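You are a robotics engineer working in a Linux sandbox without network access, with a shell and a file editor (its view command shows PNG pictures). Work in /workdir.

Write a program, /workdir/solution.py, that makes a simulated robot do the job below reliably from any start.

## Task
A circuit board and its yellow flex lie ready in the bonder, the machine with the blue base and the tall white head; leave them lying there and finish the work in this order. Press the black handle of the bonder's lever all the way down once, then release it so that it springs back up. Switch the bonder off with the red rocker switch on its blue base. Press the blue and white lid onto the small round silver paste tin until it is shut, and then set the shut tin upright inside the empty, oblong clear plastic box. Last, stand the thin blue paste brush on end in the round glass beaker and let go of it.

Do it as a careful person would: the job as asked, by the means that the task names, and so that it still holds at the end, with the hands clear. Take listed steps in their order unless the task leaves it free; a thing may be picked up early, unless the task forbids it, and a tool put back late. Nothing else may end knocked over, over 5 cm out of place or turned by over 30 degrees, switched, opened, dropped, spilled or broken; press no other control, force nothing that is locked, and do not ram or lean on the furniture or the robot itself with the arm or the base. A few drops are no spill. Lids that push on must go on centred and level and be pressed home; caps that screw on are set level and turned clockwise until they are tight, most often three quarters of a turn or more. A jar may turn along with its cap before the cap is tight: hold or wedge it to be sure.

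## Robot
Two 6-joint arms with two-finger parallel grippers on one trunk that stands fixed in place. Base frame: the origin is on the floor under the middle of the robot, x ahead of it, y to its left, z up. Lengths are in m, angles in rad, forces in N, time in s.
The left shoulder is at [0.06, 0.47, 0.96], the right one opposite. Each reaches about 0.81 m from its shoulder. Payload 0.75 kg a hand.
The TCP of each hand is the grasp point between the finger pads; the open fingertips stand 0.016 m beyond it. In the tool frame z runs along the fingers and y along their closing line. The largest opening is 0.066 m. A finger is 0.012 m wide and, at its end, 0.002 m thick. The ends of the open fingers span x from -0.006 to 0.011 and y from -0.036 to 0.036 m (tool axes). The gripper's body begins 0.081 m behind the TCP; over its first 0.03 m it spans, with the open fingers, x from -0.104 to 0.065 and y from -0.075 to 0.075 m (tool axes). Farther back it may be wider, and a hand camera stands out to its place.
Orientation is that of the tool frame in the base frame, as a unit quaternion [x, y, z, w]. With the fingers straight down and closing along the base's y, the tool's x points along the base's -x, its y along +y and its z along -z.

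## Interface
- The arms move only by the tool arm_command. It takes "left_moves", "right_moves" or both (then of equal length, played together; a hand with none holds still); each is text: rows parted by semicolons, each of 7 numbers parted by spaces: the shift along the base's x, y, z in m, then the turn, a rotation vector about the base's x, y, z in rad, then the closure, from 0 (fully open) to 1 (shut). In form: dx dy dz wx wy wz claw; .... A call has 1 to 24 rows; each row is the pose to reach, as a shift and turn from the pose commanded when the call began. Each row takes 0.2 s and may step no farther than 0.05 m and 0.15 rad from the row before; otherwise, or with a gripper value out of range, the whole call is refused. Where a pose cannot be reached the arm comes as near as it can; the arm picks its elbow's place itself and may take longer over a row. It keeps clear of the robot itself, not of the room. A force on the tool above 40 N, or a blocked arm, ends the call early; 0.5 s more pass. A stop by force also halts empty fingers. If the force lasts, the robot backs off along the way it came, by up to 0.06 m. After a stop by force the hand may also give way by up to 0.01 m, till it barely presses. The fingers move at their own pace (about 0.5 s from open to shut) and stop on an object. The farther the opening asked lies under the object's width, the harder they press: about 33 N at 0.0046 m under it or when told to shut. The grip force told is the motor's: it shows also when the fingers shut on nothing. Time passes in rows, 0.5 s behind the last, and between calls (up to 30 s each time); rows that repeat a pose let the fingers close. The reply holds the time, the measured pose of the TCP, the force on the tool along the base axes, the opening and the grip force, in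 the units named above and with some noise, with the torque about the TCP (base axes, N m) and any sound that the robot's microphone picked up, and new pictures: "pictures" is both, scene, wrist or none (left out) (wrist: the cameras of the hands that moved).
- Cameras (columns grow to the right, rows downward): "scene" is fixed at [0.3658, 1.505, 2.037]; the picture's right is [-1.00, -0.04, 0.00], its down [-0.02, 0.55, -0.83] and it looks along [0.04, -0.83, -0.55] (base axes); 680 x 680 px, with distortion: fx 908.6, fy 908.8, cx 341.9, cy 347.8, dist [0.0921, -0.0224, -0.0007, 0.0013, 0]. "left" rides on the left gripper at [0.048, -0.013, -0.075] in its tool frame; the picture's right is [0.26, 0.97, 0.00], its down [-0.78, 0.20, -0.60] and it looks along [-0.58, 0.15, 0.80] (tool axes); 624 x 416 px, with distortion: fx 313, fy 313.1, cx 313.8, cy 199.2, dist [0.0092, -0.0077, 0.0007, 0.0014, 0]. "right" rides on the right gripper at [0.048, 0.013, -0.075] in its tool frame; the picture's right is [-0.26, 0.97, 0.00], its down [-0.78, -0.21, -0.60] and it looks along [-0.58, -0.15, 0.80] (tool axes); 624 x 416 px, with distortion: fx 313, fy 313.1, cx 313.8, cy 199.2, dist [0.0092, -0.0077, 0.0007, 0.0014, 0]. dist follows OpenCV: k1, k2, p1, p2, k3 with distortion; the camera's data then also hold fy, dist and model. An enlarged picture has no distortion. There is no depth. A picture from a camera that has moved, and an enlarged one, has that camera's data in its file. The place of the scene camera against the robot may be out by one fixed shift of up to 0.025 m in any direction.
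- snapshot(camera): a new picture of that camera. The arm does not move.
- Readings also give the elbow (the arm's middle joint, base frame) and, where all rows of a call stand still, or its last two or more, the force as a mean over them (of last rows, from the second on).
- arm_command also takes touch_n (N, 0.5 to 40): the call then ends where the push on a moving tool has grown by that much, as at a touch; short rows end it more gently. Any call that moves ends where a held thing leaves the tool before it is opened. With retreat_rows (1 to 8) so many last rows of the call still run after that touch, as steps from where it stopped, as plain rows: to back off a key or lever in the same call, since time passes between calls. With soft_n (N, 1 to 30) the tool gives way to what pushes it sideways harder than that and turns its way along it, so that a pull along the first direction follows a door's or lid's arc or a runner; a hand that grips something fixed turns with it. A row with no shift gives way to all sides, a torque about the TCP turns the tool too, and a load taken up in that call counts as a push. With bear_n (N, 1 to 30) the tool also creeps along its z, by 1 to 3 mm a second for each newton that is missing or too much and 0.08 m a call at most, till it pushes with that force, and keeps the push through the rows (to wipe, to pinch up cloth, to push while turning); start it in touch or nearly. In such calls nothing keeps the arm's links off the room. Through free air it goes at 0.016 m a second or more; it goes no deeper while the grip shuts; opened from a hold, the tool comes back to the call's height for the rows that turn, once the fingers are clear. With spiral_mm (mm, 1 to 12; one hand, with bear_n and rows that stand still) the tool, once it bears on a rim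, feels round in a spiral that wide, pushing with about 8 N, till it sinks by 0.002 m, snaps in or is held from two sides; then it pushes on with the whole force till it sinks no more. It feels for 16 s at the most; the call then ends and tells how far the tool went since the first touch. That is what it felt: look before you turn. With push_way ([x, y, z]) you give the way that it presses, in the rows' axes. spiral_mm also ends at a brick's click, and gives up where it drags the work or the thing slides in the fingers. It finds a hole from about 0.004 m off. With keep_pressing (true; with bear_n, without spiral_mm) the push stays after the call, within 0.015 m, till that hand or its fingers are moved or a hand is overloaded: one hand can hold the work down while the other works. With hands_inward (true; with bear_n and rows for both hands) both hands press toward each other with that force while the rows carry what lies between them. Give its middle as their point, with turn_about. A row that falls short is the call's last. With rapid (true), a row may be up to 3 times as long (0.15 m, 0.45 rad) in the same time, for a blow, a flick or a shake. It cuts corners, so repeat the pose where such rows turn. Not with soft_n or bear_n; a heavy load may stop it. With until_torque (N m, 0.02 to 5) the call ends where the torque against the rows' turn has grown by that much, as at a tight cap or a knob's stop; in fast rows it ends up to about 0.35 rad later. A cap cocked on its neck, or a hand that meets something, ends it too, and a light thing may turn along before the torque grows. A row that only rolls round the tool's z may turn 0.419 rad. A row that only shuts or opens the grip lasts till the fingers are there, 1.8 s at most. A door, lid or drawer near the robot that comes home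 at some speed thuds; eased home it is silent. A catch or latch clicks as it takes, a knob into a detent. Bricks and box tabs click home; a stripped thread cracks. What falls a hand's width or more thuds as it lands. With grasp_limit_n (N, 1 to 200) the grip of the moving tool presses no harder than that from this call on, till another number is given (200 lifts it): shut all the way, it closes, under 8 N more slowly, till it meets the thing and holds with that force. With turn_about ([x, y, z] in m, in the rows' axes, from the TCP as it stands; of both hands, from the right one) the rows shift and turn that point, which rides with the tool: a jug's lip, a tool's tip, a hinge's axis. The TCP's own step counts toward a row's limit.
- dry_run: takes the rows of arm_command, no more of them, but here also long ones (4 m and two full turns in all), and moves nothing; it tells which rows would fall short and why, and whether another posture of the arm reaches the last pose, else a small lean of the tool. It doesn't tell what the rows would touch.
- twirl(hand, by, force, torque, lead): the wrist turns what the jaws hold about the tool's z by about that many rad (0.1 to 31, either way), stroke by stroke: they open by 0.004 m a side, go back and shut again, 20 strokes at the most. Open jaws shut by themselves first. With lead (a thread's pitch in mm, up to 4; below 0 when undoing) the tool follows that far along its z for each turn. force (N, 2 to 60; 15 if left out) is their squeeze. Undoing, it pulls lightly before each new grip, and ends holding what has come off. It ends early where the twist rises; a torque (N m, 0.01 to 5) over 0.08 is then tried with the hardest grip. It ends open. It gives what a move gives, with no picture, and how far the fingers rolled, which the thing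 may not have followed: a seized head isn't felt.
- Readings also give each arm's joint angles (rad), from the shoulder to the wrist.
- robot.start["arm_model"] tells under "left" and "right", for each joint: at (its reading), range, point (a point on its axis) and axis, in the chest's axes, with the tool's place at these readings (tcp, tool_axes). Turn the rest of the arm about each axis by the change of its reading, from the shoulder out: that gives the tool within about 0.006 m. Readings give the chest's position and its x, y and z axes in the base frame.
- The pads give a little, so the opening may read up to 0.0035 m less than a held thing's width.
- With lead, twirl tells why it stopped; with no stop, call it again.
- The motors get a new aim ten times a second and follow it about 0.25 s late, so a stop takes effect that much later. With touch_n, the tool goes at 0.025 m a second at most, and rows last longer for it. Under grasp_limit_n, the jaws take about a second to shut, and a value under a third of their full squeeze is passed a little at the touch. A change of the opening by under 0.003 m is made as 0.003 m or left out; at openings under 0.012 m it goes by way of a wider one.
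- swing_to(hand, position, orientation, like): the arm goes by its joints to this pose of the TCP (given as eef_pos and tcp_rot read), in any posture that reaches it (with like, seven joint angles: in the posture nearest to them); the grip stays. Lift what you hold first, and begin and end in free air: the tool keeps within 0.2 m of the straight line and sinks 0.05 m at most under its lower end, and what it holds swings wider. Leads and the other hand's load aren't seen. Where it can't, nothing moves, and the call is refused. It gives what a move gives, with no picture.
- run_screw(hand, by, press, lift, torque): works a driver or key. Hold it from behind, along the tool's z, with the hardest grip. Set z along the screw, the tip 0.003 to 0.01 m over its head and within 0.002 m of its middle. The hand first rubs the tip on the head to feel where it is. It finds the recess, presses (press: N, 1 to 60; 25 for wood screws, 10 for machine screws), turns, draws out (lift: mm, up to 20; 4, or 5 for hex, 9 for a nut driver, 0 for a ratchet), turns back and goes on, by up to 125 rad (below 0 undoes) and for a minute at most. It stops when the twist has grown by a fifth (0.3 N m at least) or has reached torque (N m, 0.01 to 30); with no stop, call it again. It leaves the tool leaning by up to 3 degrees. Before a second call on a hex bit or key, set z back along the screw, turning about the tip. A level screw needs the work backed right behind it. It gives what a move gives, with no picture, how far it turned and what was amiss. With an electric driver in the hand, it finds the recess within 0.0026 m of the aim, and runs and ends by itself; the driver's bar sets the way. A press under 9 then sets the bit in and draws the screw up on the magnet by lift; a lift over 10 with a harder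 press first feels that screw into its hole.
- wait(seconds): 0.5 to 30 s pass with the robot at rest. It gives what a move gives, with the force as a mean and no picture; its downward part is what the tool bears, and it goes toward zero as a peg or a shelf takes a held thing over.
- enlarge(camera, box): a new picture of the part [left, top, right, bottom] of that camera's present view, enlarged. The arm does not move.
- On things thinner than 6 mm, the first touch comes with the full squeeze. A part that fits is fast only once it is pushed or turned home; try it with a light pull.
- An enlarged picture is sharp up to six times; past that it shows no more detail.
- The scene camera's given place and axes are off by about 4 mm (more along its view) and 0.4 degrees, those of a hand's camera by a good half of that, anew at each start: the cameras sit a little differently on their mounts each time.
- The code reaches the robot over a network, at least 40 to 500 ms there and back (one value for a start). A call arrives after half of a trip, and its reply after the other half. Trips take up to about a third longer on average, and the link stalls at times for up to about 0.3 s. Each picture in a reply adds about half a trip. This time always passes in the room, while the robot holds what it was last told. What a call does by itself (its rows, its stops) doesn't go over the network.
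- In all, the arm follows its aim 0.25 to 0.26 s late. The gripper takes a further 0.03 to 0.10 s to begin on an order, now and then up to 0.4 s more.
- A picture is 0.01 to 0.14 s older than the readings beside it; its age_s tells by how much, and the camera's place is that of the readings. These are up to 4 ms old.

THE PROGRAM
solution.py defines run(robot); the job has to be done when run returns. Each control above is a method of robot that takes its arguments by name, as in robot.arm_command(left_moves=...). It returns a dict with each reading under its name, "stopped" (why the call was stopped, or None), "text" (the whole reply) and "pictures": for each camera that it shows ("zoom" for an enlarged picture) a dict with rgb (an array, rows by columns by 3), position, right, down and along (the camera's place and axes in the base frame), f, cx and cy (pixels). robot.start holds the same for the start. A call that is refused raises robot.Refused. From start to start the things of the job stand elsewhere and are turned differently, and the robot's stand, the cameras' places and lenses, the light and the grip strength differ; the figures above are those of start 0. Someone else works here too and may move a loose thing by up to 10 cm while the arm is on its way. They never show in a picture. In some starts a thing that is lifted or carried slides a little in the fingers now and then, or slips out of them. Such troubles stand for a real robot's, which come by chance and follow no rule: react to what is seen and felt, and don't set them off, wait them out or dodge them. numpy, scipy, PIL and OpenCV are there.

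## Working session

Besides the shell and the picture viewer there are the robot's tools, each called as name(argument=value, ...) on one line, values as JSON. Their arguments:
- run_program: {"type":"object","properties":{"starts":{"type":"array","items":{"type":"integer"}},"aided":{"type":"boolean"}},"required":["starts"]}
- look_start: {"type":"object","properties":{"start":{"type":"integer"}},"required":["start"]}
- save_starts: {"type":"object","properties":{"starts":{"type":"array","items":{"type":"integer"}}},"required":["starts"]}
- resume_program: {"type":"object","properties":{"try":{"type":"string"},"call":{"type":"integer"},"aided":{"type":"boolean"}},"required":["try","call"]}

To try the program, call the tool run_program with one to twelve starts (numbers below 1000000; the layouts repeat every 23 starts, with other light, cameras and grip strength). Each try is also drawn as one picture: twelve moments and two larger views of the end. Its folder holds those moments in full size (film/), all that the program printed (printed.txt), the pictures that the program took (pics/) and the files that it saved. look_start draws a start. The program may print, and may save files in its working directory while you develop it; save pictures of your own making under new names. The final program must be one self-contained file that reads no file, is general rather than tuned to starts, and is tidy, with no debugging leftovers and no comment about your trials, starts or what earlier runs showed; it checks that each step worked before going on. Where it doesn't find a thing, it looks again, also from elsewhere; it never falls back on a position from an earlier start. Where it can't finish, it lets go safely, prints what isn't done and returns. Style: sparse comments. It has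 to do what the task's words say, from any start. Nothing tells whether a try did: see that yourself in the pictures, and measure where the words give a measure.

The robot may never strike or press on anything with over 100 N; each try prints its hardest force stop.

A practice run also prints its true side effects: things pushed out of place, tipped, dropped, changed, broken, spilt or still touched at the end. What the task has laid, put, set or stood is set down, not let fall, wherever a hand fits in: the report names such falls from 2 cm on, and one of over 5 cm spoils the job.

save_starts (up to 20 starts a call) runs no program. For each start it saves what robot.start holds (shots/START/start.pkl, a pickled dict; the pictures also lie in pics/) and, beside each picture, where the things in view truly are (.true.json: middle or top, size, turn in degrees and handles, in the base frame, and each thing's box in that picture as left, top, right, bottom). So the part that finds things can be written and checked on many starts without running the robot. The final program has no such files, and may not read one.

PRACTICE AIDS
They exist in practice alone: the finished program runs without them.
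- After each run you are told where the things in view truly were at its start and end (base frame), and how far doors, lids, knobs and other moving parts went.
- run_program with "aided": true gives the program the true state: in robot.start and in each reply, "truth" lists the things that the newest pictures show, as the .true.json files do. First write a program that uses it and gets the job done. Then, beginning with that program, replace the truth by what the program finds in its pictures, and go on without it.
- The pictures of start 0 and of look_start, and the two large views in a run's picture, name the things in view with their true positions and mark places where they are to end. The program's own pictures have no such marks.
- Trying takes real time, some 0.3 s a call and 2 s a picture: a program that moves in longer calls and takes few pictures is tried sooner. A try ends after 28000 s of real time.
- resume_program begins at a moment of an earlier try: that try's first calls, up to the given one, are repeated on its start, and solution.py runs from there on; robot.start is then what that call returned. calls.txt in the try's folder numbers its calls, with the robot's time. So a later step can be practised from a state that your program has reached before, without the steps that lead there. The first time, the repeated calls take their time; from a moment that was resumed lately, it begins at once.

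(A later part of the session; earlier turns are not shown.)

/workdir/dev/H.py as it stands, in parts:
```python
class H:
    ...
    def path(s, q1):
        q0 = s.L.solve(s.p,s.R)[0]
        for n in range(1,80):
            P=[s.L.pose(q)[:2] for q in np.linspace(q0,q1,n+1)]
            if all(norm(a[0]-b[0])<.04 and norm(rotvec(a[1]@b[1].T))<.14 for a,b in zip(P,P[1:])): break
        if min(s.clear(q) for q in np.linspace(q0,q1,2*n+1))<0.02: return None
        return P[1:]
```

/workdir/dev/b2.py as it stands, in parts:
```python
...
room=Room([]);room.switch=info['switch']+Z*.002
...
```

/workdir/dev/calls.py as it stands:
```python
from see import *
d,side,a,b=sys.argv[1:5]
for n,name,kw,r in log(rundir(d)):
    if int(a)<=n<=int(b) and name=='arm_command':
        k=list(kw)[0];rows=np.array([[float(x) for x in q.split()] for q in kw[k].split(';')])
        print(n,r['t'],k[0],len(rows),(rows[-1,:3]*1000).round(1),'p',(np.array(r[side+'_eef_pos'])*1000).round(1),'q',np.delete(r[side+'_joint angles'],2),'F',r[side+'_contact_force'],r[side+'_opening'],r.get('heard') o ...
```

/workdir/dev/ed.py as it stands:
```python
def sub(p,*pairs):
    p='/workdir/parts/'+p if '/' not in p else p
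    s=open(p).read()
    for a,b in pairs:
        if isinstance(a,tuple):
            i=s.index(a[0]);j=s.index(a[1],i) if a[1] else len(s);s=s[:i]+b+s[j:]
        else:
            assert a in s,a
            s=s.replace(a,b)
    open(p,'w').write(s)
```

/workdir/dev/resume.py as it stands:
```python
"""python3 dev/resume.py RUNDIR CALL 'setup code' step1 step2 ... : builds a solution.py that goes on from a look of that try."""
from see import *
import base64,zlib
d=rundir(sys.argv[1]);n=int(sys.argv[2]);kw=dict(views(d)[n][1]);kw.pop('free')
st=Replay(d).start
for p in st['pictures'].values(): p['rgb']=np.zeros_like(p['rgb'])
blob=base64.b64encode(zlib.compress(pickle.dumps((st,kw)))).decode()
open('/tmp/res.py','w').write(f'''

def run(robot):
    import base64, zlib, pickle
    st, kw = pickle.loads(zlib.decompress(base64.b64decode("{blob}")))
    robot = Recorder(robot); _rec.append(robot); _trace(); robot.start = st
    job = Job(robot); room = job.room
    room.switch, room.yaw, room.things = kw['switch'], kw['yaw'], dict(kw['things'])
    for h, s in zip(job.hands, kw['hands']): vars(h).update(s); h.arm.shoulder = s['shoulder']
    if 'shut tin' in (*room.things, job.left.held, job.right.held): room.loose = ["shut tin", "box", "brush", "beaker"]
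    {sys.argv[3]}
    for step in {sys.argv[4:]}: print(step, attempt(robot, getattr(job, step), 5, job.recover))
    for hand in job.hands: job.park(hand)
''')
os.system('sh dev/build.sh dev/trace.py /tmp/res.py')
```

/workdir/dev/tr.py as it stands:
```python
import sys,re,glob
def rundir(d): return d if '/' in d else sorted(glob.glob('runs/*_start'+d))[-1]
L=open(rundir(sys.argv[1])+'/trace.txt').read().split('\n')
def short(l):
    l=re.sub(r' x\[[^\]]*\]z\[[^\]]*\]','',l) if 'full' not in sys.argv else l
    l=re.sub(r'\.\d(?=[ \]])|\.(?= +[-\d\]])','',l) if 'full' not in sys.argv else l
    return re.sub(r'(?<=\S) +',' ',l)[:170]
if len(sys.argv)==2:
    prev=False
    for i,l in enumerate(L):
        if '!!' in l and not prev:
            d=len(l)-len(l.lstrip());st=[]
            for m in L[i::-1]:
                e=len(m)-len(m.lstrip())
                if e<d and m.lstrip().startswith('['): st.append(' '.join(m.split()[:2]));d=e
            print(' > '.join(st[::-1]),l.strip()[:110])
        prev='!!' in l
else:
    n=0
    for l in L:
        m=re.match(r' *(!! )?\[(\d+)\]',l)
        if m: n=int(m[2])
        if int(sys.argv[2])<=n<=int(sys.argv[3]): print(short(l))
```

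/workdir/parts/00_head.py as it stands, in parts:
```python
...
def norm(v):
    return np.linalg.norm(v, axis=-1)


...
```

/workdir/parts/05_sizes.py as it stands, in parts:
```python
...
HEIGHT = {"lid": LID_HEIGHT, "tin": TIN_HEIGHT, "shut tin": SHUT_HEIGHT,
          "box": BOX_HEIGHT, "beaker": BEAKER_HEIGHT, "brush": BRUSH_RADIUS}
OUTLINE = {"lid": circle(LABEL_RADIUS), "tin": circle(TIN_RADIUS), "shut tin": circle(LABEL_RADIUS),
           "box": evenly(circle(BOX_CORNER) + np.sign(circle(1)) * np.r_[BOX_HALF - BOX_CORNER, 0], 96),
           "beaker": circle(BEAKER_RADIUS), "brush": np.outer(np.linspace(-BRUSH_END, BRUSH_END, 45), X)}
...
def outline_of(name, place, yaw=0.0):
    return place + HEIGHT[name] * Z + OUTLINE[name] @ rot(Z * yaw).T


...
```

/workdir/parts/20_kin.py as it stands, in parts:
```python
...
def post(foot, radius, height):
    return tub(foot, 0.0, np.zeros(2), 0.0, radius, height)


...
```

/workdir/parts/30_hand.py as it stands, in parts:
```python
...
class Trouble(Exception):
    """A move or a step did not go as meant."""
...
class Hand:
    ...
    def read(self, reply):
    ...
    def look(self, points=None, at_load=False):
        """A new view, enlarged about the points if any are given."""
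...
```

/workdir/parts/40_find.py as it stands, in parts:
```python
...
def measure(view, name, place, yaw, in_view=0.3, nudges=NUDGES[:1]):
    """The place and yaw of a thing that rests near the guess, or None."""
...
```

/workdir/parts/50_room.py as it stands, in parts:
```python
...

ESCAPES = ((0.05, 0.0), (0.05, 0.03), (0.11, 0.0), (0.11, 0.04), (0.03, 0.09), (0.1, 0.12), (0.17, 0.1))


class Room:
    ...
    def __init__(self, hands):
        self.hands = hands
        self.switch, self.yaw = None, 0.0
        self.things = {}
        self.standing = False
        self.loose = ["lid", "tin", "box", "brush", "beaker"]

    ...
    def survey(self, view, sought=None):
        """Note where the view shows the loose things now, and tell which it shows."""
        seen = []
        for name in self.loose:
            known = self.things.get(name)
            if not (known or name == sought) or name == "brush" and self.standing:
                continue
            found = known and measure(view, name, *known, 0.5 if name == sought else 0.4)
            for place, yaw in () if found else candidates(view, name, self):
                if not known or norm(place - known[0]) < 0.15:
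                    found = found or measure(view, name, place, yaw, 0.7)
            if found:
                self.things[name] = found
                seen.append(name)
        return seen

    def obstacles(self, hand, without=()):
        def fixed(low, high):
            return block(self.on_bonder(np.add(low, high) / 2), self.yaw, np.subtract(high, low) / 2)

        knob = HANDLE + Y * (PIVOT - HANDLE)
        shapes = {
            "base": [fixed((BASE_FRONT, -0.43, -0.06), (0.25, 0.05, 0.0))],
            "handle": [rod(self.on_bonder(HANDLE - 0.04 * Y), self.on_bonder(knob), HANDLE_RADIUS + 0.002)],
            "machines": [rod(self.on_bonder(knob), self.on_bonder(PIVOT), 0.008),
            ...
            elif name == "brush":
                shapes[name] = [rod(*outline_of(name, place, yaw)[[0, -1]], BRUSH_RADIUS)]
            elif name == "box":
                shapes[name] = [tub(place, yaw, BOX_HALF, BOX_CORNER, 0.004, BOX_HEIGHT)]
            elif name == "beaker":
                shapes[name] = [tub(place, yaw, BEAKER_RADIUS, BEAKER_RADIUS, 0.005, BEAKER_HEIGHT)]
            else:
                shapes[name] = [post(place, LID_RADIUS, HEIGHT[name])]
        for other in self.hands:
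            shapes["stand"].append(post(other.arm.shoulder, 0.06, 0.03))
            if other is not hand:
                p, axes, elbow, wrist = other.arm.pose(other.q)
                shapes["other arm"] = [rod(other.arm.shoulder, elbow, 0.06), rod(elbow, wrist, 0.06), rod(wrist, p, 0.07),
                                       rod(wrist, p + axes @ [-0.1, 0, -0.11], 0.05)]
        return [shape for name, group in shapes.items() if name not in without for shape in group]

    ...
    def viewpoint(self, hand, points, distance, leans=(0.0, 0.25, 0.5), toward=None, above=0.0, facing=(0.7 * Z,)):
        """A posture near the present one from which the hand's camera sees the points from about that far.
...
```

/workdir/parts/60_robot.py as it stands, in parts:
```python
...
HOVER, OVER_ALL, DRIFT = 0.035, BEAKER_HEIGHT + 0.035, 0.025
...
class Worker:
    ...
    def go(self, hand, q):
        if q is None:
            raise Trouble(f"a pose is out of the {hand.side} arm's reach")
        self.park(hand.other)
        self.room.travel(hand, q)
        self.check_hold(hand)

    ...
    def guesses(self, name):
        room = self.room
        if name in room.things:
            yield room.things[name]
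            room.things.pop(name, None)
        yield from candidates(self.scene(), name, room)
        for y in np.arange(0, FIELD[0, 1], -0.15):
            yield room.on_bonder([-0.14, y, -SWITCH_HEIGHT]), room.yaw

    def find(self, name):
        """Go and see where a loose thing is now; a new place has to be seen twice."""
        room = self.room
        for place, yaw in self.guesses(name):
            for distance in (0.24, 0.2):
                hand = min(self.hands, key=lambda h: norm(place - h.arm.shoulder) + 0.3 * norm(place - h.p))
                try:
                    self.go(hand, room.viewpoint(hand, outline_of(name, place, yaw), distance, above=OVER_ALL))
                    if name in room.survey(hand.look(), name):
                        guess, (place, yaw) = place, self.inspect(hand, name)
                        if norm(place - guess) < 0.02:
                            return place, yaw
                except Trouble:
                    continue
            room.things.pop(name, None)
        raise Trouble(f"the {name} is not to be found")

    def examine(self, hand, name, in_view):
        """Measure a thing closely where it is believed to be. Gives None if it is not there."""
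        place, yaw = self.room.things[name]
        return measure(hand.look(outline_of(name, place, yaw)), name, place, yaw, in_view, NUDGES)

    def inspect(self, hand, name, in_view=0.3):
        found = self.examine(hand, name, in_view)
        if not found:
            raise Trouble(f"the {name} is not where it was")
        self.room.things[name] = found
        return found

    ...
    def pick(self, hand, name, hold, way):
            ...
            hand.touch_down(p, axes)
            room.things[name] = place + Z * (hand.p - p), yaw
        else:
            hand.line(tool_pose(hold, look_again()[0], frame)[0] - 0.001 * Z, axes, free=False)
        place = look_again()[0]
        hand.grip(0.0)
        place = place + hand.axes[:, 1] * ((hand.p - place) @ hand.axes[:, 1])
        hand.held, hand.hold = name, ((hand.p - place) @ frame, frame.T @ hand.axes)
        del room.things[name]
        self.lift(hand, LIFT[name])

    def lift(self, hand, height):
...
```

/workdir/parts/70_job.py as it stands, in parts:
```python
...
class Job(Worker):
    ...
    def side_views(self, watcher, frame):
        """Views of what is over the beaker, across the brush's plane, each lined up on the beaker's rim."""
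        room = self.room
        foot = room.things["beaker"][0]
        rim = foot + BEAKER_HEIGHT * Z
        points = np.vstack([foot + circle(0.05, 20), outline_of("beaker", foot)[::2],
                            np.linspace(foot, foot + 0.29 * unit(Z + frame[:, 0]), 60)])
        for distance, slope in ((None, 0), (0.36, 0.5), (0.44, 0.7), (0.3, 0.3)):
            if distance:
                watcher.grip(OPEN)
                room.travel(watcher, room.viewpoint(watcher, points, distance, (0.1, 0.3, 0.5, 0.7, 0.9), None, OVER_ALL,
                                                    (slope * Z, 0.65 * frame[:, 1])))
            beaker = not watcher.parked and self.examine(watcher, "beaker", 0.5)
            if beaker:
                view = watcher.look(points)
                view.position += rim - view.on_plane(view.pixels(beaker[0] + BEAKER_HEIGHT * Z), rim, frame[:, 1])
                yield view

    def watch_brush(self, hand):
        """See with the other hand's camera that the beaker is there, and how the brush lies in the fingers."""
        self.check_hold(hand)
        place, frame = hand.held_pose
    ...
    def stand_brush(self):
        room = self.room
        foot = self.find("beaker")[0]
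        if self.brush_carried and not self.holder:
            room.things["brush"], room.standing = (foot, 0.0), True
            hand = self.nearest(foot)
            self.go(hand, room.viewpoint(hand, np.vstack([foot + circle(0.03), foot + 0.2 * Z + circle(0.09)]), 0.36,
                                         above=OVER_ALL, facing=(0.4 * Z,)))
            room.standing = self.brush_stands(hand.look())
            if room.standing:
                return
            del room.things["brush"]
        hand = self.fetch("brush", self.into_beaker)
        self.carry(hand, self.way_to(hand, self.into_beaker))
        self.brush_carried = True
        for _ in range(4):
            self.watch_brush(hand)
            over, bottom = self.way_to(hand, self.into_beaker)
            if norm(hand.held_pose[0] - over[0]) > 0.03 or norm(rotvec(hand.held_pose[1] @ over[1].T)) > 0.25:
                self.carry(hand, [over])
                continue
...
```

```bash
cd /workdir; mv runs/021_start248 resumed/; cp -r parts parts_bak5; python3 - <<'E'
import sys; sys.path.insert(0,'dev')
from ed import sub
sub('50_room.py',('found = found or measure(view, name, place, yaw, 0.7)','found = found or measure(view, name, place, yaw, 0.5 if name == "box" else 0.7)'))
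E
python3 dev/tr.py 248 168 185 | cut -c1-150
PYTHONPATH=$PYTHONPATH:dev python3 dev/resume.py 248 132 'job.tin_carried = True; room.things["box"] = (room.things["box"][0] + [0.0, 0.07, 0.016], room.things["box"][1] + 0.3)' box_tin
```

```text
   [169] lift right 0.129
    -> None held ([436 -53 953]) hold [17 0 16 ] 0.0078 snap
   -> None held ([436 -53 953]) hold [17 0 16 ] 0.0078 snap
  -> right
 [170] carry right (([ 391 -160 1069]) ([ 389 -174 956]))
  [170] travel right q0.41,-0.06,1.95,1.28,0.92,1.48
   -> None held ([ 392 -161 1068]) hold [17 0 16 ] 0.0078 snap
  -> None held ([ 392 -161 1068]) hold [17 0 16 ] 0.0078 snap
 [172] watch_brush right
  [172] side_views left
   -> .
  [173] travel left q-1.21,0.39,0.92,0.03,1.53,-0.09
  [175] examine left beaker 0.500
   -> ([ 382 -197 851] -0.009)
  -> None held ([ 391 -161 1068]) hold [17 0 14] 0.0078 snap
 [179] watch_brush right
  [179] side_views left
   -> .
  [179] examine left beaker 0.500
   -> ([ 383 -199 850] -0.009)
  -> None held ([ 387 -173 956]) hold [17 0 15] 0.0078 snap
 [182] let_go right 0.060
  [182] forget_load right
 [184] side_views left
  -> .
 [184] examine left beaker 0.500
  -> ([ 382 -196 852] -0.009)
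```

resume_program(try="019_start248", call=132)

```text
start 248: the program ran to its end; ended at 285 s after 28 calls; force stops 0; side effects: none; picture: runs/022_start248/film.png
truly, at the start (base frame, m): bonder lever middle [0.588, 0.215, 1.205], turned to -0.0 degrees (shut 0.0, open 62.0); bonder heater switch middle [0.575, 0.49, 0.906], turned to 9.0 degrees (shut -9.0, open 9.0); bonding paste tin middle [0.394, 0.071, 0.858], turned -7.0 degrees; chip box top [0.396, 0.312, 0.854], turned -142.0 degrees; paste brush middle [0.444, -0.053, 0.855], turned -174.0 degrees; lab beaker middle [0.391, -0.199, 0.897], turned -116.0 degrees; lidded parts box middle [0.396, 0.312, 0.88], turned -142.0 degrees; heat tape roll middle [0.39, 0.66, 0.855], turned -90.0 degrees; test button middle [0.606, -0.375, 0.894], slid to -0.0 (shut 0.0, open 0.003); bonder head middle [0.66, 0.3, 1.021], slid to 0.0 (shut 0.0, open 0.043); clear tape roll middle [0.39, 0.78, 0.856], turned -90.0 degrees; preheater dial middle [0.561, -0.7, 0.884], turned to 0.0 degrees (shut 0.0, open 270.0); driver flex middle [0.642, 0.313, 0.913], turned -90.0 degrees; job card middle [0.4, -0.78, 0.85], turned -87.0 degrees
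truly, at the end (base frame, m): bonder lever middle [0.588, 0.215, 1.205], turned to -0.0 degrees (shut 0.0, open 62.0); bonder heater switch middle [0.575, 0.49, 0.906], turned to -9.0 degrees (shut -9.0, open 9.0); chip box top [0.396, 0.312, 0.854], turned -142.0 degrees; paste brush middle [0.444, -0.053, 0.855], turned -174.0 degrees; lab beaker middle [0.391, -0.199, 0.897], turned -116.0 degrees; lidded parts box middle [0.396, 0.312, 0.88], turned -142.0 degrees; paste tin lid middle [0.396, 0.312, 0.869], turned -98.0 degrees; heat tape roll middle [0.39, 0.66, 0.855], turned -90.0 degrees; test button middle [0.606, -0.375, 0.894], slid to -0.0 (shut 0.0, open 0.003); bonder head middle [0.66, 0.3, 1.021], slid to 0.0 (shut 0.0, open 0.043); clear tape roll middle [0.39, 0.78, 0.856], turned -90.0 degrees; preheater dial middle [0.561, -0.7, 0.884], turned to 0.0 degrees (shut 0.0, open 270.0)
truly, parts that move: bonder lever turns from 0 (shut) to 62 (open) degrees: -0 at the start, -0 to -0 on the way, -0 at the end; bonder heater switch turns from -9 (shut) to 9 (open) degrees: 9 at the start, -9 to 9 on the way, -9 at the end; test button slides from 0 (shut) to 3 (open) mm: -0 at the start, -0 to -0 on the way, -0 at the end; bonder head slides from 0 (shut) to 43 (open) mm: 0 at the start, 0 to 0 on the way, 0 at the end; preheater dial turns from 0 (shut) to 270 (open) degrees: 0 at the start, 0 to 0 on the way, 0 at the end; tester power switch turns from -9 (shut) to 9 (open) degrees: -9 at the start, -9 to -9 on the way, -9 at the end; middle of the flex turns from 0 (shut) to 80 (open) degrees: 0 at the start, 0 to 0 on the way, 0 at the end; tester lid turns from 0 (shut) to 100 (open) degrees: 100 at the start, 100 to 100 on the way, 100 at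 the end
box_tin True
```

```bash
cd /workdir; mv runs/022_start248 resumed/
PYTHONPATH=$PYTHONPATH:dev python3 dev/resume.py 248 176 'room.things["beaker"] = (room.things["beaker"][0] + [0.01, -0.08, 0], 0.0); job.find = lambda name: (delattr(job, "find"), room.things[name])[1]' stand_brush
```

```text
(no output)
```

resume_program(try="019_start248", call=176)

```text
start 248: the program ran to its end; ended at 439 s after 61 calls; force stops 3, the hardest at 48 N; side effects: none; picture: runs/023_start248/film.png
truly, at the start (base frame, m): bonder lever middle [0.588, 0.215, 1.205], turned to -0.0 degrees (shut 0.0, open 62.0); bonder heater switch middle [0.575, 0.49, 0.906], turned to 9.0 degrees (shut -9.0, open 9.0); bonding paste tin middle [0.394, 0.071, 0.858], turned -7.0 degrees; chip box top [0.396, 0.312, 0.854], turned -142.0 degrees; paste brush middle [0.444, -0.053, 0.855], turned -174.0 degrees; lab beaker middle [0.391, -0.199, 0.897], turned -116.0 degrees; lidded parts box middle [0.396, 0.312, 0.88], turned -142.0 degrees; heat tape roll middle [0.39, 0.66, 0.855], turned -90.0 degrees; test button middle [0.606, -0.375, 0.894], slid to -0.0 (shut 0.0, open 0.003); bonder head middle [0.66, 0.3, 1.021], slid to 0.0 (shut 0.0, open 0.043); clear tape roll middle [0.39, 0.78, 0.856], turned -90.0 degrees; preheater dial middle [0.561, -0.7, 0.884], turned to 0.0 degrees (shut 0.0, open 270.0); driver flex middle [0.642, 0.313, 0.913], turned -90.0 degrees; job card middle [0.4, -0.78, 0.85], turned -87.0 degrees
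truly, at the end (base frame, m): bonder lever middle [0.588, 0.215, 1.205], turned to -0.0 degrees (shut 0.0, open 62.0); bonder heater switch middle [0.575, 0.49, 0.906], turned to -9.0 degrees (shut -9.0, open 9.0); chip box top [0.396, 0.312, 0.854], turned -142.0 degrees; paste brush middle [0.394, -0.173, 0.95], turned 80.0 degrees; lab beaker middle [0.389, -0.201, 0.897], turned -118.0 degrees; lidded parts box middle [0.396, 0.312, 0.88], turned -142.0 degrees; paste tin lid middle [0.397, 0.312, 0.869], turned -97.0 degrees; heat tape roll middle [0.39, 0.66, 0.855], turned -90.0 degrees; test button middle [0.606, -0.375, 0.894], slid to -0.0 (shut 0.0, open 0.003); bonder head middle [0.66, 0.3, 1.021], slid to 0.0 (shut 0.0, open 0.043); clear tape roll middle [0.39, 0.78, 0.856], turned -90.0 degrees; preheater dial middle [0.561, -0.7, 0.884], turned to 0.0 degrees (shut 0.0, open 270.0); driver flex middle [0.642, 0.313, 0.913], turned -90.0 degrees
truly, parts that move: bonder lever turns from 0 (shut) to 62 (open) degrees: -0 at the start, -0 to -0 on the way, -0 at the end; bonder heater switch turns from -9 (shut) to 9 (open) degrees: 9 at the start, -9 to 9 on the way, -9 at the end; test button slides from 0 (shut) to 3 (open) mm: -0 at the start, -0 to -0 on the way, -0 at the end; bonder head slides from 0 (shut) to 43 (open) mm: 0 at the start, 0 to 0 on the way, 0 at the end; preheater dial turns from 0 (shut) to 270 (open) degrees: 0 at the start, 0 to 0 on the way, 0 at the end; middle of the flex turns from 0 (shut) to 80 (open) degrees: 0 at the start, 0 to 0 on the way, 0 at the end; tester power switch turns from -9 (shut) to 9 (open) degrees: -9 at the start, -9 to -9 on the way, -9 at the end; tester lid turns from 0 (shut) to 100 (open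) degrees: 100 at the start, 100 to 100 on the way, 100 at the end
Trouble: the brush and the beaker are not seen together
Trouble: right arm: stopped in row 21 (right hand): the force on the tool passed its limit at 48 N (the readings are from after the stop); the commanded pose is now the measured one
Trouble: right arm: stopped in row 4 (right hand): the force on the tool passed its limit at 40 N (the readings are from after the stop); the commanded pose is now the measured one
Trouble: right arm: stopped in row 3 (right hand): the force on the tool passed its limit at 43 N (the readings are from after the stop); the commanded pose is now the measured one
stand_brush True
```

```bash
cd /workdir; python3 dev/tr.py 248 0 45 | cut -c1-150 | grep -v "side_views\|-> \.$"; python3 dev/calls.py 248 right 8 26 | cut -c1-200
```

```text
[0] stand_brush
 [0] fetch brush .
  [0] find_missing
  -> right
 [0] carry right (([ 401 -240 1069]) ([ 399 -254 956]))
  [0] travel left q0.00,-0.33,1.58,-0.02,1.92,-0.02
  [2] travel right q0.16,-0.10,1.99,1.25,1.14,1.39
   -> None held ([ 400 -241 1071]) hold [17 0 16 ] 0.0078 snap
  -> None held ([ 400 -241 1071]) hold [17 0 16 ] 0.0078 snap
 [3] watch_brush right
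  [4] travel left q-1.48,0.10,0.94,-0.04,1.41,0.06
  [6] examine left beaker 0.500
  [8] travel left q-1.44,0.14,0.94,-0.07,1.37,0.09
  [9] examine left beaker 0.500
  [11] travel left q-1.24,0.36,1.16,0.05,1.12,-0.11
  [12] examine left beaker 0.500
  !! [13] Trouble('the brush and the beaker are not seen together')
 !! [13] Trouble('the brush and the beaker are not seen together')
[13] recover
 [13] put_aside right
  [13] carry right (([ 430 -200 884 ]) ([ 430 -200 849 ]))
   [13] travel left q0.00,-0.33,1.58,-0.02,1.92,-0.02
   [15] travel right q0.68,0.45,1.48,-0.01,1.21,1.74
    !! [16] Trouble('right arm: stopped in row 21 (right hand): the force on the tool passed its limit at 48 N (the readings are from after the stop);
   !! [16] Trouble('right arm: stopped in row 21 (right hand): the force on the tool passed its limit at 48 N (the readings are from after the stop); 
  !! [16] Trouble('right arm: stopped in row 21 (right hand): the force on the tool passed its limit at 48 N (the readings are from after the stop); t
 !! [16] Trouble('right arm: stopped in row 21 (right hand): the force on the tool passed its limit at 48 N (the readings are from after the stop); th
[16] recover
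 [16] put_aside right
  [16] carry right (([ 430 -160 884 ]) ([ 430 -160 849 ]))
   [16] travel right q0.67,0.52,1.37,0.01,1.26,-1.37
    -> None held ([ 428 -160 878]) hold [17 0 16 ] 0.0078 snap
   -> None held ([ 428 -160 878]) hold [17 0 16 ] 0.0078 snap
  [18] set_down right ([ 430 -160 849 ])
   !! [24] Trouble('right arm: stopped in row 4 (right hand): the force on the tool passed its limit at 40 N (the readings are from after the stop); t
  !! [24] Trouble('right arm: stopped in row 4 (right hand): the force on the tool passed its limit at 40 N (the readings are from after the stop); th
 !! [24] Trouble('right arm: stopped in row 4 (right hand): the force on the tool passed its limit at 40 N (the readings are from after the stop); the
[24] recover
 [24] put_aside right
  [24] carry right (([ 430 -160 884 ]) ([ 430 -160 849 ]))
   [24] travel right q0.67,0.52,1.37,0.01,1.26,-1.37
    -> None held ([ 432 -160 884]) hold [17 0 16 ] 0.0078 snap
   -> None held ([ 432 -160 884]) hold [17 0 16 ] 0.0078 snap
  [25] set_down right ([ 430 -160 849 ])
   !! [30] Trouble('right arm: stopped in row 3 (right hand): the force on the tool passed its limit at 43 N (the readings are from after the stop); t
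  !! [30] Trouble('right arm: stopped in row 3 (right hand): the force on the tool passed its limit at 43 N (the readings are from after the stop); th
 !! [30] Trouble('right arm: stopped in row 3 (right hand): the force on the tool passed its limit at 43 N (the readings are from after the stop); the
[30] stand_brush
 [30] find beaker
  [30] travel right q0.82,-0.10,1.64,0.00,1.60,-0.51
   -> None held ([ 289 -220 1057]) hold [17 0 16 ] 0.0078 snap
  [32] survey . beaker
   -> ()
  [32] travel right q0.77,-0.04,1.68,-0.00,1.50,-0.56
   -> None held ([ 311 -221 1021]) hold [17 0 16 ] 0.0078 snap
  [34] survey . beaker
   -> ()
  [35] travel right q0.76,-0.16,1.73,0.16,1.38,-0.70
   -> None held ([ 294 -194 1061]) hold [17 0 16 ] 0.0078 snap
  [37] survey . beaker
   -> (beaker)
  [37] inspect right beaker
   [37] examine right beaker 0.300
    -> ([ 383 -204 848] -0.009) held ([ 294 -194 1061]) hold [17 0 16 ] 0.0078 snap
   -> ([ 383 -204 848] -0.009) held ([ 294 -194 1061]) hold [17 0 16 ] 0.0078 snap
  [38] travel right q0.79,-0.12,1.79,0.17,1.28,-0.74
   -> None held ([ 288 -179 1028]) hold [17 0 16 ] 0.0078 snap
  [40] survey . beaker
   -> (beaker)
  [40] inspect right beaker
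   [40] examine right beaker 0.300
    -> ([ 382 -204 849] -0.009) held ([ 288 -179 1028]) hold [17 0 16 ] 0.0078 snap
   -> ([ 382 -204 849] -0.009) held ([ 288 -179 1028]) hold [17 0 16 ] 0.0078 snap
  -> ([ 382 -204 849] -0.009)
 [41] fetch brush .
  [41] find_missing
  -> right
 [41] carry right (([ 390 -162 1070 ]) ([ 387 -175 957 ]))
  [41] travel right q0.41,-0.07,1.96,1.28,0.92,1.48
   -> None held ([ 388 -162 1069]) hold [17 0 16 ] 0.0078 snap
  -> None held ([ 388 -162 1069]) hold [17 0 16 ] 0.0078 snap
 [43] watch_brush right
  [44] travel left q-1.21,0.40,0.91,0.03,1.53,-0.09
8 331.5 l 3 [0. 0. 0.] p [ 397.7 -243.2 1088.5] q [ 0.16 -0.12  1.99  1.2   1.15  1.43] F [0.6, 0.3, -1.0] 0.0078  
9 333.3 l 5 [ 14.1 -16.9 -13.7] p [ 397.7 -243.2 1088.6] q [ 0.16 -0.12  1.99  1.2   1.15  1.43] F [0.7, -0.9, 0.2] 0.0078  
11 335.0 l 3 [0. 0. 0.] p [ 397.8 -243.2 1088.7] q [ 0.16 -0.12  1.99  1.2   1.15  1.43] F [0.9, 0.3, -0.1] 0.0078  
12 338.2 l 12 [ 138.1  -37.3 -175.2] p [ 397.8 -243.1 1088.9] q [ 0.16 -0.12  1.99  1.2   1.15  1.43] F [0.6, 0.1, -0.5] 0.0078  
14 344.5 l 24 [ 58.5 512.3  87.4] p [ 397.7 -243.  1089.1] q [ 0.16 -0.12  1.99  1.2   1.15  1.43] F [1.0, -0.3, -1.0] 0.0078  
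15 346.6 l 7 [-9.8 13.6  1.2] p [ 397.7 -243.  1089.1] q [ 0.16 -0.12  1.99  1.2   1.15  1.43] F [0.4, 0.0, -0.6] 0.0078  
16 351.6 r 24 [  29.4   62.4 -184.1] p [ 434.3 -177.4  960.6] q [ 0.69  0.38  1.39 -0.05  1.3   1.77] F [-9.9, -8.3, -5.0] 0.0078  stopped in row 21 (right hand): the force on the tool passed its limi
17 357.6 r 24 [ 4.7 -1.4 43.8] p [ 438.3 -176.5 1005.7] q [ 0.68  0.41  1.17 -0.04  1.54 -0.84] F [-15.9, -13.1, -6.5] 0.0078  
18 360.8 r 13 [   4.8    4.3 -104.8] p [ 442.5 -173.9  895.8] q [ 0.67  0.51  1.39 -0.03  1.24 -1.34] F [-9.2, -6.0, -3.5] 0.0078  
19 362.4 r 5 [  1.1   0.5 -19.4] p [ 448.6 -170.7  892.4] q [ 0.67  0.52  1.39 -0.03  1.2  -1.34] F [-0.1, -0.5, 9.7] 0.0078  
20 364.0 r 5 [-1.5 -1.  -4.4] p [ 448.3 -170.5  892.3] q [ 0.67  0.52  1.39 -0.03  1.2  -1.35] F [2.4, 3.2, 17.2] 0.0078  
21 365.6 r 5 [-1.4 -1.2 -4.3] p [ 448.1 -170.8  892.3] q [ 0.67  0.52  1.4  -0.03  1.2  -1.35] F [13.0, 11.0, 22.3] 0.0078  
22 367.3 r 5 [-1.4 -1.  -4.1] p [ 447.2 -171.3  892.3] q [ 0.67  0.52  1.4  -0.03  1.2  -1.35] F [-1.5, -1.9, 19.7] 0.0078  
23 368.9 r 5 [-1.1 -0.8 -3.9] p [ 447.  -171.7  892.1] q [ 0.67  0.52  1.4  -0.03  1.2  -1.35] F [11.0, 7.7, 27.9] 0.0078  
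24 370.3 r 5 [-0.9 -0.4 -3.5] p [ 446.7 -171.3  892.2] q [ 0.67  0.52  1.4  -0.03  1.2  -1.35] F [3.7, 2.5, 1.6] 0.0078  stopped in row 4 (right hand): the force on the tool passed its limit 
25 371.9 r 5 [-1.3 -2.1 10.6] p [ 445.8 -173.3  901.8] q [ 0.67  0.52  1.36 -0.03  1.26 -1.34] F [-5.2, -3.9, -1.8] 0.0078  
26 373.5 r 5 [ -0.2   0.2 -21.3] p [ 448.2 -172.1  891.4] q [ 0.67  0.52  1.39 -0.03  1.21 -1.35] F [13.3, 10.9, 12.2] 0.0078  
```

View /workdir/runs/023_start248/film.png

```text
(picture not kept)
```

```bash
cd /workdir; mv runs/023_start248 resumed/; python3 - <<'E'
import sys; sys.path.insert(0,'dev')
from ed import sub
sub('50_room.py',('''        self.things = {}
        self.standing''','''        self.things, self.lost = {}, {}
        self.standing'''),
('''(0.1, 0.12), (0.17, 0.1))
''','''(0.1, 0.12), (0.17, 0.1))
STRAY = 0.1
'''),
('''    def obstacles(self''','''    def lose(self, name):
        """Forget a thing's place, and keep clear of all about it until the thing is found again."""
        self.lost[name] = self.things.pop(name)
        raise Trouble(f"the {name} is not where it was")

    def obstacles(self'''),
('''        for other in self.hands:
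            shapes["stand"]''','''        shapes["lost things"] = [post(place, STRAY + norm(OUTLINE[name]).max(), HEIGHT[name])
                                 for name, (place, _) in self.lost.items() if name not in self.things]
        for other in self.hands:
            shapes["stand"]'''))
sub('60_robot.py',('''        del room.things[name]
        raise Trouble(f"the {name} is not where it was")
''','''        room.lose(name)
'''),
('''                        if norm(place - guess) < 0.02:
''','''                        if norm(place - guess) < 0.02:
                            room.lost.pop(name, None)
'''),
('''        if name in room.things:
            yield room.things[name]
            room.things.pop(name, None)
''','''        yield from filter(None, [room.things.get(name) or room.lost.get(name)])
'''))
sub('70_job.py',('''        for distance, slope in ((None, 0)''','''        seen = False
        for distance, slope in ((None, 0)'''),
('''                view = watcher.look(points)
''','''                view, seen = watcher.look(points), True
'''),
('''                yield view

''','''                yield view
        if not seen:
            room.lose("beaker")

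'''))
E
sed -n '/def guesses/,/def examine/p' parts/60_robot.py
PYTHONPATH=$PYTHONPATH:dev python3 dev/resume.py 248 176 'room.things["beaker"] = (room.things["beaker"][0] + [0.01, -0.08, 0], 0.0); job.find = lambda name: (delattr(job, "find"), room.things[name])[1]' stand_brush
```

```text
    def guesses(self, name):
        room = self.room
        yield from filter(None, [room.things.get(name) or room.lost.get(name)])
        yield from candidates(self.scene(), name, room)
        for y in np.arange(0, FIELD[0, 1], -0.15):
            yield room.on_bonder([-0.14, y, -SWITCH_HEIGHT]), room.yaw

    def find(self, name):
        """Go and see where a loose thing is now; a new place has to be seen twice."""
        room = self.room
        for place, yaw in self.guesses(name):
            for distance in (0.24, 0.2):
                hand = min(self.hands, key=lambda h: norm(place - h.arm.shoulder) + 0.3 * norm(place - h.p))
                try:
                    self.go(hand, room.viewpoint(hand, outline_of(name, place, yaw), distance, above=OVER_ALL))
                    if name in room.survey(hand.look(), name):
                        guess, (place, yaw) = place, self.inspect(hand, name)
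                        if norm(place - guess) < 0.02:
                            room.lost.pop(name, None)
                            return place, yaw
                except Trouble:
                    continue
            room.things.pop(name, None)
        raise Trouble(f"the {name} is not to be found")

    def examine(self, hand, name, in_view):
```

resume_program(try="019_start248", call=176)

```text
start 248: the program ran to its end; ended at 517 s after 105 calls; force stops 0; side effects: none; picture: runs/024_start248/film.png
truly, at the start (base frame, m): bonder lever middle [0.588, 0.215, 1.205], turned to -0.0 degrees (shut 0.0, open 62.0); bonder heater switch middle [0.575, 0.49, 0.906], turned to 9.0 degrees (shut -9.0, open 9.0); bonding paste tin middle [0.394, 0.071, 0.858], turned -7.0 degrees; chip box top [0.396, 0.312, 0.854], turned -142.0 degrees; paste brush middle [0.444, -0.053, 0.855], turned -174.0 degrees; lab beaker middle [0.391, -0.199, 0.897], turned -116.0 degrees; lidded parts box middle [0.396, 0.312, 0.88], turned -142.0 degrees; heat tape roll middle [0.39, 0.66, 0.855], turned -90.0 degrees; test button middle [0.606, -0.375, 0.894], slid to -0.0 (shut 0.0, open 0.003); bonder head middle [0.66, 0.3, 1.021], slid to 0.0 (shut 0.0, open 0.043); clear tape roll middle [0.39, 0.78, 0.856], turned -90.0 degrees; preheater dial middle [0.561, -0.7, 0.884], turned to 0.0 degrees (shut 0.0, open 270.0); driver flex middle [0.642, 0.313, 0.913], turned -90.0 degrees; job card middle [0.4, -0.78, 0.85], turned -87.0 degrees
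truly, at the end (base frame, m): bonder lever middle [0.588, 0.215, 1.205], turned to -0.0 degrees (shut 0.0, open 62.0); bonder heater switch middle [0.575, 0.49, 0.906], turned to -9.0 degrees (shut -9.0, open 9.0); chip box top [0.396, 0.312, 0.854], turned -142.0 degrees; paste brush middle [0.4, -0.172, 0.95], turned 78.0 degrees; lab beaker middle [0.391, -0.2, 0.897], turned -116.0 degrees; lidded parts box middle [0.396, 0.312, 0.88], turned -142.0 degrees; paste tin lid middle [0.397, 0.312, 0.869], turned -97.0 degrees; heat tape roll middle [0.39, 0.66, 0.855], turned -90.0 degrees; test button middle [0.606, -0.375, 0.894], slid to -0.0 (shut 0.0, open 0.003); bonder head middle [0.66, 0.3, 1.021], slid to 0.0 (shut 0.0, open 0.043); hot bar middle [0.66, 0.3, 0.976], slid to -0.0 (shut 0.0, open 0.003); clear tape roll middle [0.39, 0.78, 0.856], turned -90.0 degrees; preheater dial middle [0.561, -0.7, 0.884], turned to 0.0 degrees (shut 0.0, open 270.0); driver flex middle [0.642, 0.313, 0.913], turned -90.0 degrees
truly, parts that move: bonder lever turns from 0 (shut) to 62 (open) degrees: -0 at the start, -0 to -0 on the way, -0 at the end; bonder heater switch turns from -9 (shut) to 9 (open) degrees: 9 at the start, -9 to 9 on the way, -9 at the end; test button slides from 0 (shut) to 3 (open) mm: -0 at the start, -0 to -0 on the way, -0 at the end; bonder head slides from 0 (shut) to 43 (open) mm: 0 at the start, 0 to 0 on the way, 0 at the end; preheater dial turns from 0 (shut) to 270 (open) degrees: 0 at the start, 0 to 0 on the way, 0 at the end; tester power switch turns from -9 (shut) to 9 (open) degrees: -9 at the start, -9 to -9 on the way, -9 at the end; tester lid turns from 0 (shut) to 100 (open) degrees: 100 at the start, 100 to 100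 on the way, 100 at the end; middle of the flex turns from 0 (shut) to 80 (open) degrees: 0 at the start, 0 to 0 on the way, 0 at the end
Trouble: the beaker is not where it was
stand_brush True
```

```bash
cd /workdir; python3 dev/tr.py 248 12 105 | cut -c1-130 | grep -v "side_views\|examine\|->\|inspect\|forget" ; mv runs/024_start248 resumed/
```

```text
  !! [13] Trouble('the beaker is not where it was')
 !! [13] Trouble('the beaker is not where it was')
[13] recover
 [13] put_aside right
  [13] carry right (([471 -80 884 ]) ([471 -80 849 ]))
   [13] travel left q0.00,-0.33,1.58,-0.02,1.92,-0.02
   [15] travel right q0.73,0.87,0.72,0.01,1.55,-1.30
  [17] set_down right ([471 -80 849 ])
   [25] let_go right 0.040
[27] stand_brush
 [27] find beaker
  [27] travel right q0.45,0.09,1.32,0.03,1.74,-1.57
  [29] survey . beaker
  [30] travel right q0.50,0.07,1.51,0.24,1.61,-1.79
  [32] survey . beaker
 [33] travel right q0.39,-0.14,1.29,0.27,1.97,-1.40
 [35] brush_stands .
 [35] fetch brush .
  [35] find_missing
   [35] find brush
    [36] travel right q0.53,-0.00,1.56,0.45,1.36,-1.14
    [38] survey . brush
    [38] travel right q0.81,0.22,1.59,0.25,0.88,-0.52
    [40] survey . brush
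    [40] travel right q0.71,0.21,1.64,0.30,0.88,-0.66
    [42] survey . brush
    [42] travel right q0.71,0.17,1.66,0.30,0.88,-0.67
    [44] survey . brush
    [44] travel right q0.88,0.31,1.48,0.25,0.90,-0.52
    [46] survey . brush
    [46] travel right q0.88,0.29,1.50,0.24,0.91,-0.51
    [48] survey . brush
    [48] travel right q0.00,-0.33,1.59,0.04,1.90,-0.02
    [49] travel left q-0.05,-0.34,2.06,-0.02,1.44,-0.06
    [51] survey . brush
    [51] travel left q-0.07,-0.38,2.04,-0.02,1.50,-0.08
    [53] survey . brush
    [53] travel left q-0.32,-0.36,2.12,-0.02,1.38,-0.33
    [55] survey . brush
    [56] travel left q-0.11,-0.33,2.19,-0.02,1.30,-0.12
    [58] survey . brush
    [58] travel left q-0.54,0.01,1.84,-0.14,1.08,0.57
    [60] survey . brush
    [61] travel left q0.00,-0.33,1.58,-0.02,1.92,-0.02
    [62] travel right q0.59,0.14,1.70,0.11,0.81,-0.22
    [64] survey . brush
  [65] find brush
   [65] travel right q0.61,0.16,1.69,0.10,0.79,-0.21
   [67] survey . brush
  [68] pick right brush ([26 0 16 ]) (([473 -85 884.]) ([473 -85 849.]))
   [69] travel right q0.71,0.85,0.76,0.00,1.54,1.81
   [71] survey .
   [83] lift right 0.129
 [84] carry right (([ 392 -160 1069]) ([ 390 -174 956]))
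  [84] travel right q0.41,-0.05,1.92,1.29,0.94,-1.65
 [86] watch_brush right
  [87] travel left q-1.21,0.40,0.91,0.03,1.53,-0.09
 [94] watch_brush right
 [97] let_go right 0.060
 [101] brush_stands .
[101] travel left q0.00,-0.33,1.58,-0.02,1.92,-0.02
[103] travel right q0.00,-0.33,1.59,0.04,1.90,-0.02
```

```bash
cd /workdir; python3 dev/see.py resumed/024_start248:38,40,42,44,60,64
```

```text
(no output)
```

View /workdir/view/a.png

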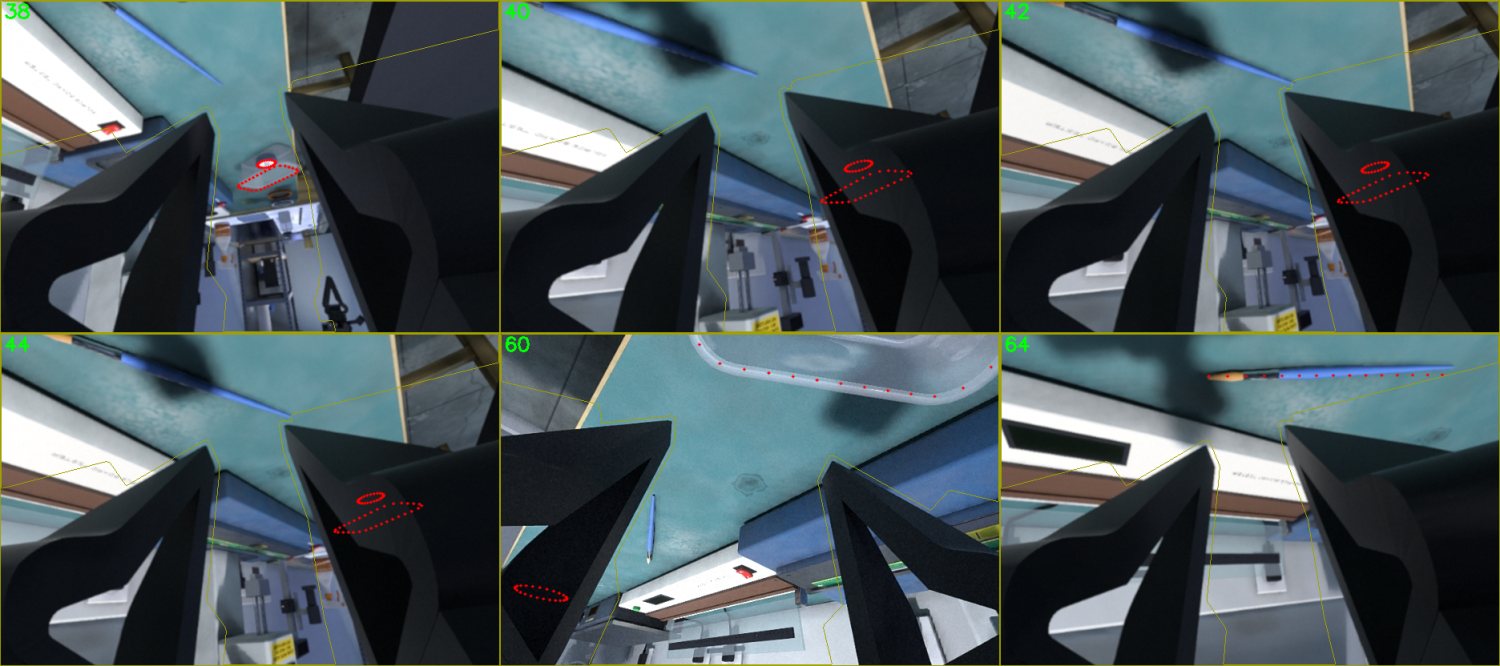

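```bash
cd /workdir; python3 - <<'E'
import glob,re
n=0
for f in sorted(glob.glob('runs/01[4569]_*/trace.txt')):
    t=open(f).read()
    for m in re.finditer(r'\[(\d+)\] survey \. (\w[\w ]*)\n\s*-> \(([^)]*)\)',t):
        n+=1
        if m[2] not in m[3]: print(f,m[1],m[2],'|',m[3])
print(n)
E
python3 - <<'E'
import sys; sys.path.insert(0,'/workdir/dev')
from ed import sub
sub('60_robot.py',(('    def find(self, name):','    def examine('),'''    def find(self, name):
        """Go and see where a loose thing is now; a new place has to be seen twice."""
        for guess in self.guesses(name):
            found = next(filter(None, (self.sighting(name, guess, distance) for distance in (0.24, 0.34, 0.19))), None)
            if found and norm(found[0] - guess[0]) > 0.02:
                guess, found = found, self.sighting(name, found, 0.2)
            if found and norm(found[0] - guess[0]) <= 0.02:
                self.room.lost.pop(name, None)
                return found
            self.room.things.pop(name, None)
        raise Trouble(f"the {name} is not to be found")

    def sighting(self, name, guess, distance):
        room, (place, yaw) = self.room, guess
        hand = min(self.hands, key=lambda h: norm(place - h.arm.shoulder) + 0.3 * norm(place - h.p))
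        try:
            self.go(hand, room.viewpoint(hand, outline_of(name, place, yaw), distance, above=OVER_ALL))
            return self.inspect(hand, name) if name in room.survey(hand.look(), name) else None
        except Trouble:
            return None

'''))
sub('70_job.py',('''            room.things["brush"], room.standing = (foot, 0.0), True
''','''            last_place = room.things.get("brush", (foot, 0.0))
            room.things["brush"], room.standing = (foot, 0.0), True
'''),('''            del room.things["brush"]
''','''            room.things["brush"] = last_place
'''))
E
sed -n '/def guesses/,/def inspect/p' parts/60_robot.py; cat dev/ed.py
```

```text
runs/014_start16/trace.txt 160 brush | 
runs/014_start16/trace.txt 162 brush | 
runs/014_start22/trace.txt 67 brush | 
runs/014_start22/trace.txt 69 brush | 
runs/014_start22/trace.txt 71 brush | lid
runs/014_start22/trace.txt 73 brush | lid
runs/015_start94/trace.txt 170 beaker | 
runs/015_start94/trace.txt 172 beaker | 
runs/016_start234/trace.txt 170 shut tin | 
runs/016_start234/trace.txt 172 shut tin | 
runs/016_start234/trace.txt 174 shut tin | box
runs/016_start234/trace.txt 176 shut tin | box
runs/016_start234/trace.txt 181 shut tin | 
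runs/016_start234/trace.txt 183 shut tin | 
runs/016_start234/trace.txt 185 shut tin | 
runs/016_start234/trace.txt 189 shut tin | beaker
runs/016_start234/trace.txt 191 shut tin | 
runs/016_start234/trace.txt 193 shut tin | 
runs/016_start234/trace.txt 195 shut tin | beaker
runs/016_start234/trace.txt 197 shut tin | 
runs/016_start234/trace.txt 199 shut tin | 
runs/016_start234/trace.txt 206 shut tin | 
runs/016_start234/trace.txt 208 shut tin | 
runs/016_start234/trace.txt 213 shut tin | box
runs/016_start234/trace.txt 215 shut tin | 
runs/016_start234/trace.txt 217 shut tin | box
runs/016_start234/trace.txt 219 shut tin | 
runs/016_start234/trace.txt 221 shut tin | 
runs/016_start234/trace.txt 223 shut tin | 
runs/016_start234/trace.txt 225 shut tin | 
runs/016_start234/trace.txt 228 shut tin | beaker
runs/016_start234/trace.txt 230 shut tin | 
runs/016_start234/trace.txt 232 shut tin | 
runs/016_start234/trace.txt 234 shut tin | 
runs/016_start234/trace.txt 236 shut tin | 
runs/016_start234/trace.txt 238 shut tin | beaker
runs/016_start234/trace.txt 248 shut tin | 
runs/016_start234/trace.txt 253 shut tin | box
runs/016_start234/trace.txt 255 shut tin | 
runs/016_start234/trace.txt 257 shut tin | box
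runs/016_start234/trace.txt 259 shut tin | 
runs/016_start234/trace.txt 261 shut tin | 
runs/016_start234/trace.txt 263 shut tin | 
runs/016_start234/trace.txt 265 shut tin | 
runs/016_start234/trace.txt 268 shut tin | beaker
runs/016_start234/trace.txt 270 shut tin | 
runs/016_start234/trace.txt 272 shut tin | 
runs/016_start234/trace.txt 274 shut tin | 
runs/016_start234/trace.txt 276 shut tin | 
runs/016_start234/trace.txt 278 shut tin | beaker
runs/016_start234/trace.txt 285 shut tin | 
runs/016_start234/trace.txt 290 shut tin | box
runs/016_start234/trace.txt 292 shut tin | box
runs/016_start234/trace.txt 294 shut tin | 
runs/016_start234/trace.txt 299 shut tin | 
runs/016_start234/trace.txt 304 shut tin | 
runs/016_start234/trace.txt 306 shut tin | 
runs/016_start234/trace.txt 309 shut tin | beaker
runs/016_start234/trace.txt 311 shut tin | 
runs/016_start234/trace.txt 313 shut tin | 
runs/016_start234/trace.txt 315 shut tin | 
runs/016_start234/trace.txt 317 shut tin | 
runs/016_start234/trace.txt 319 shut tin | beaker
runs/016_start234/trace.txt 326 shut tin | 
runs/016_start234/trace.txt 328 shut tin | 
runs/016_start234/trace.txt 333 shut tin | box
runs/016_start234/trace.txt 335 shut tin | 
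runs/016_start234/trace.txt 337 shut tin | box
runs/016_start234/trace.txt 339 shut tin | 
runs/016_start234/trace.txt 341 shut tin | 
runs/016_start234/trace.txt 343 shut tin | 
runs/016_start234/trace.txt 345 shut tin | 
runs/016_start234/trace.txt 348 shut tin | beaker
runs/016_start234/trace.txt 350 shut tin | 
runs/016_start234/trace.txt 352 shut tin | 
runs/016_start234/trace.txt 354 shut tin | 
runs/016_start234/trace.txt 356 shut tin | 
runs/016_start234/trace.txt 358 shut tin | beaker
runs/016_start252/trace.txt 65 brush | 
runs/016_start252/trace.txt 67 brush | 
runs/016_start252/trace.txt 69 brush | lid
runs/016_start252/trace.txt 71 brush | lid
runs/019_start239/trace.txt 167 beaker | brush
runs/019_start239/trace.txt 169 beaker | brush
runs/019_start239/trace.txt 172 beaker | brush
runs/019_start239/trace.txt 174 beaker | brush
runs/019_start239/trace.txt 177 beaker | shut tin
runs/019_start239/trace.txt 179 beaker | shut tin
runs/019_start239/trace.txt 182 beaker | 
runs/019_start239/trace.txt 184 beaker | 
runs/019_start239/trace.txt 187 beaker | shut tin box
runs/019_start239/trace.txt 189 beaker | shut tin box
runs/019_start239/trace.txt 191 beaker | shut tin box
runs/019_start239/trace.txt 193 beaker | shut tin box
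runs/019_start239/trace.txt 195 beaker | brush
runs/019_start239/trace.txt 197 beaker | brush
runs/019_start240/trace.txt 65 brush | lid
runs/019_start257/trace.txt 96 lid | box
runs/019_start257/trace.txt 98 lid | tin box
361
    def guesses(self, name):
        room = self.room
        yield from filter(None, [room.things.get(name) or room.lost.get(name)])
        yield from candidates(self.scene(), name, room)
        for y in np.arange(0, FIELD[0, 1], -0.15):
            yield room.on_bonder([-0.14, y, -SWITCH_HEIGHT]), room.yaw

    def find(self, name):
        """Go and see where a loose thing is now; a new place has to be seen twice."""
        for guess in self.guesses(name):
            found = next(filter(None, (self.sighting(name, guess, distance) for distance in (0.24, 0.34, 0.19))), None)
            if found and norm(found[0] - guess[0]) > 0.02:
                guess, found = found, self.sighting(name, found, 0.2)
            if found and norm(found[0] - guess[0]) <= 0.02:
                self.room.lost.pop(name, None)
                return found
            self.room.things.pop(name, None)
        raise Trouble(f"the {name} is not to be found")

    def sighting(self, name, guess, distance):
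        room, (place, yaw) = self.room, guess
        hand = min(self.hands, key=lambda h: norm(place - h.arm.shoulder) + 0.3 * norm(place - h.p))
        try:
            self.go(hand, room.viewpoint(hand, outline_of(name, place, yaw), distance, above=OVER_ALL))
            return self.inspect(hand, name) if name in room.survey(hand.look(), name) else None
        except Trouble:
            return None

    def examine(self, hand, name, in_view):
        """Measure a thing closely where it is believed to be. Gives None if it is not there."""
        place, yaw = self.room.things[name]
        return measure(hand.look(outline_of(name, place, yaw)), name, place, yaw, in_view, NUDGES)

    def inspect(self, hand, name, in_view=0.3):
def sub(p,*pairs):
    p='/workdir/parts/'+p if '/' not in p else p
    s=open(p).read()
    for a,b in pairs:
        if isinstance(a,tuple):
            i=s.index(a[0]);j=s.index(a[1],i) if a[1] else len(s);s=s[:i]+b+s[j:]
        else:
            assert a in s,a
            s=s.replace(a,b)
    open(p,'w').write(s)
```

```bash
cd /workdir; python3 - <<'E'
import sys; sys.path.insert(0,'/workdir/dev')
from ed import sub
sub('60_robot.py',('next(filter(None, (self.sighting(name, guess, distance) for distance in (0.24, 0.34, 0.19))), None)','self.sighting(name, guess, 0.24) or self.sighting(name, guess, 0.34)'))
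E
python3 dev/see.py 239:167,169,172,174,177,195,199,202; python3 dev/tr.py 239 198 206 | grep -- "->" | cut -c1-100 | head -5
```

```text
   -> (brush beaker)
    -> ([ 477 -163 847 ] -0.013)
   -> ([ 477 -163 847 ] -0.013)
   -> (beaker)
    -> ([ 489 -165 849] -0.013)
```

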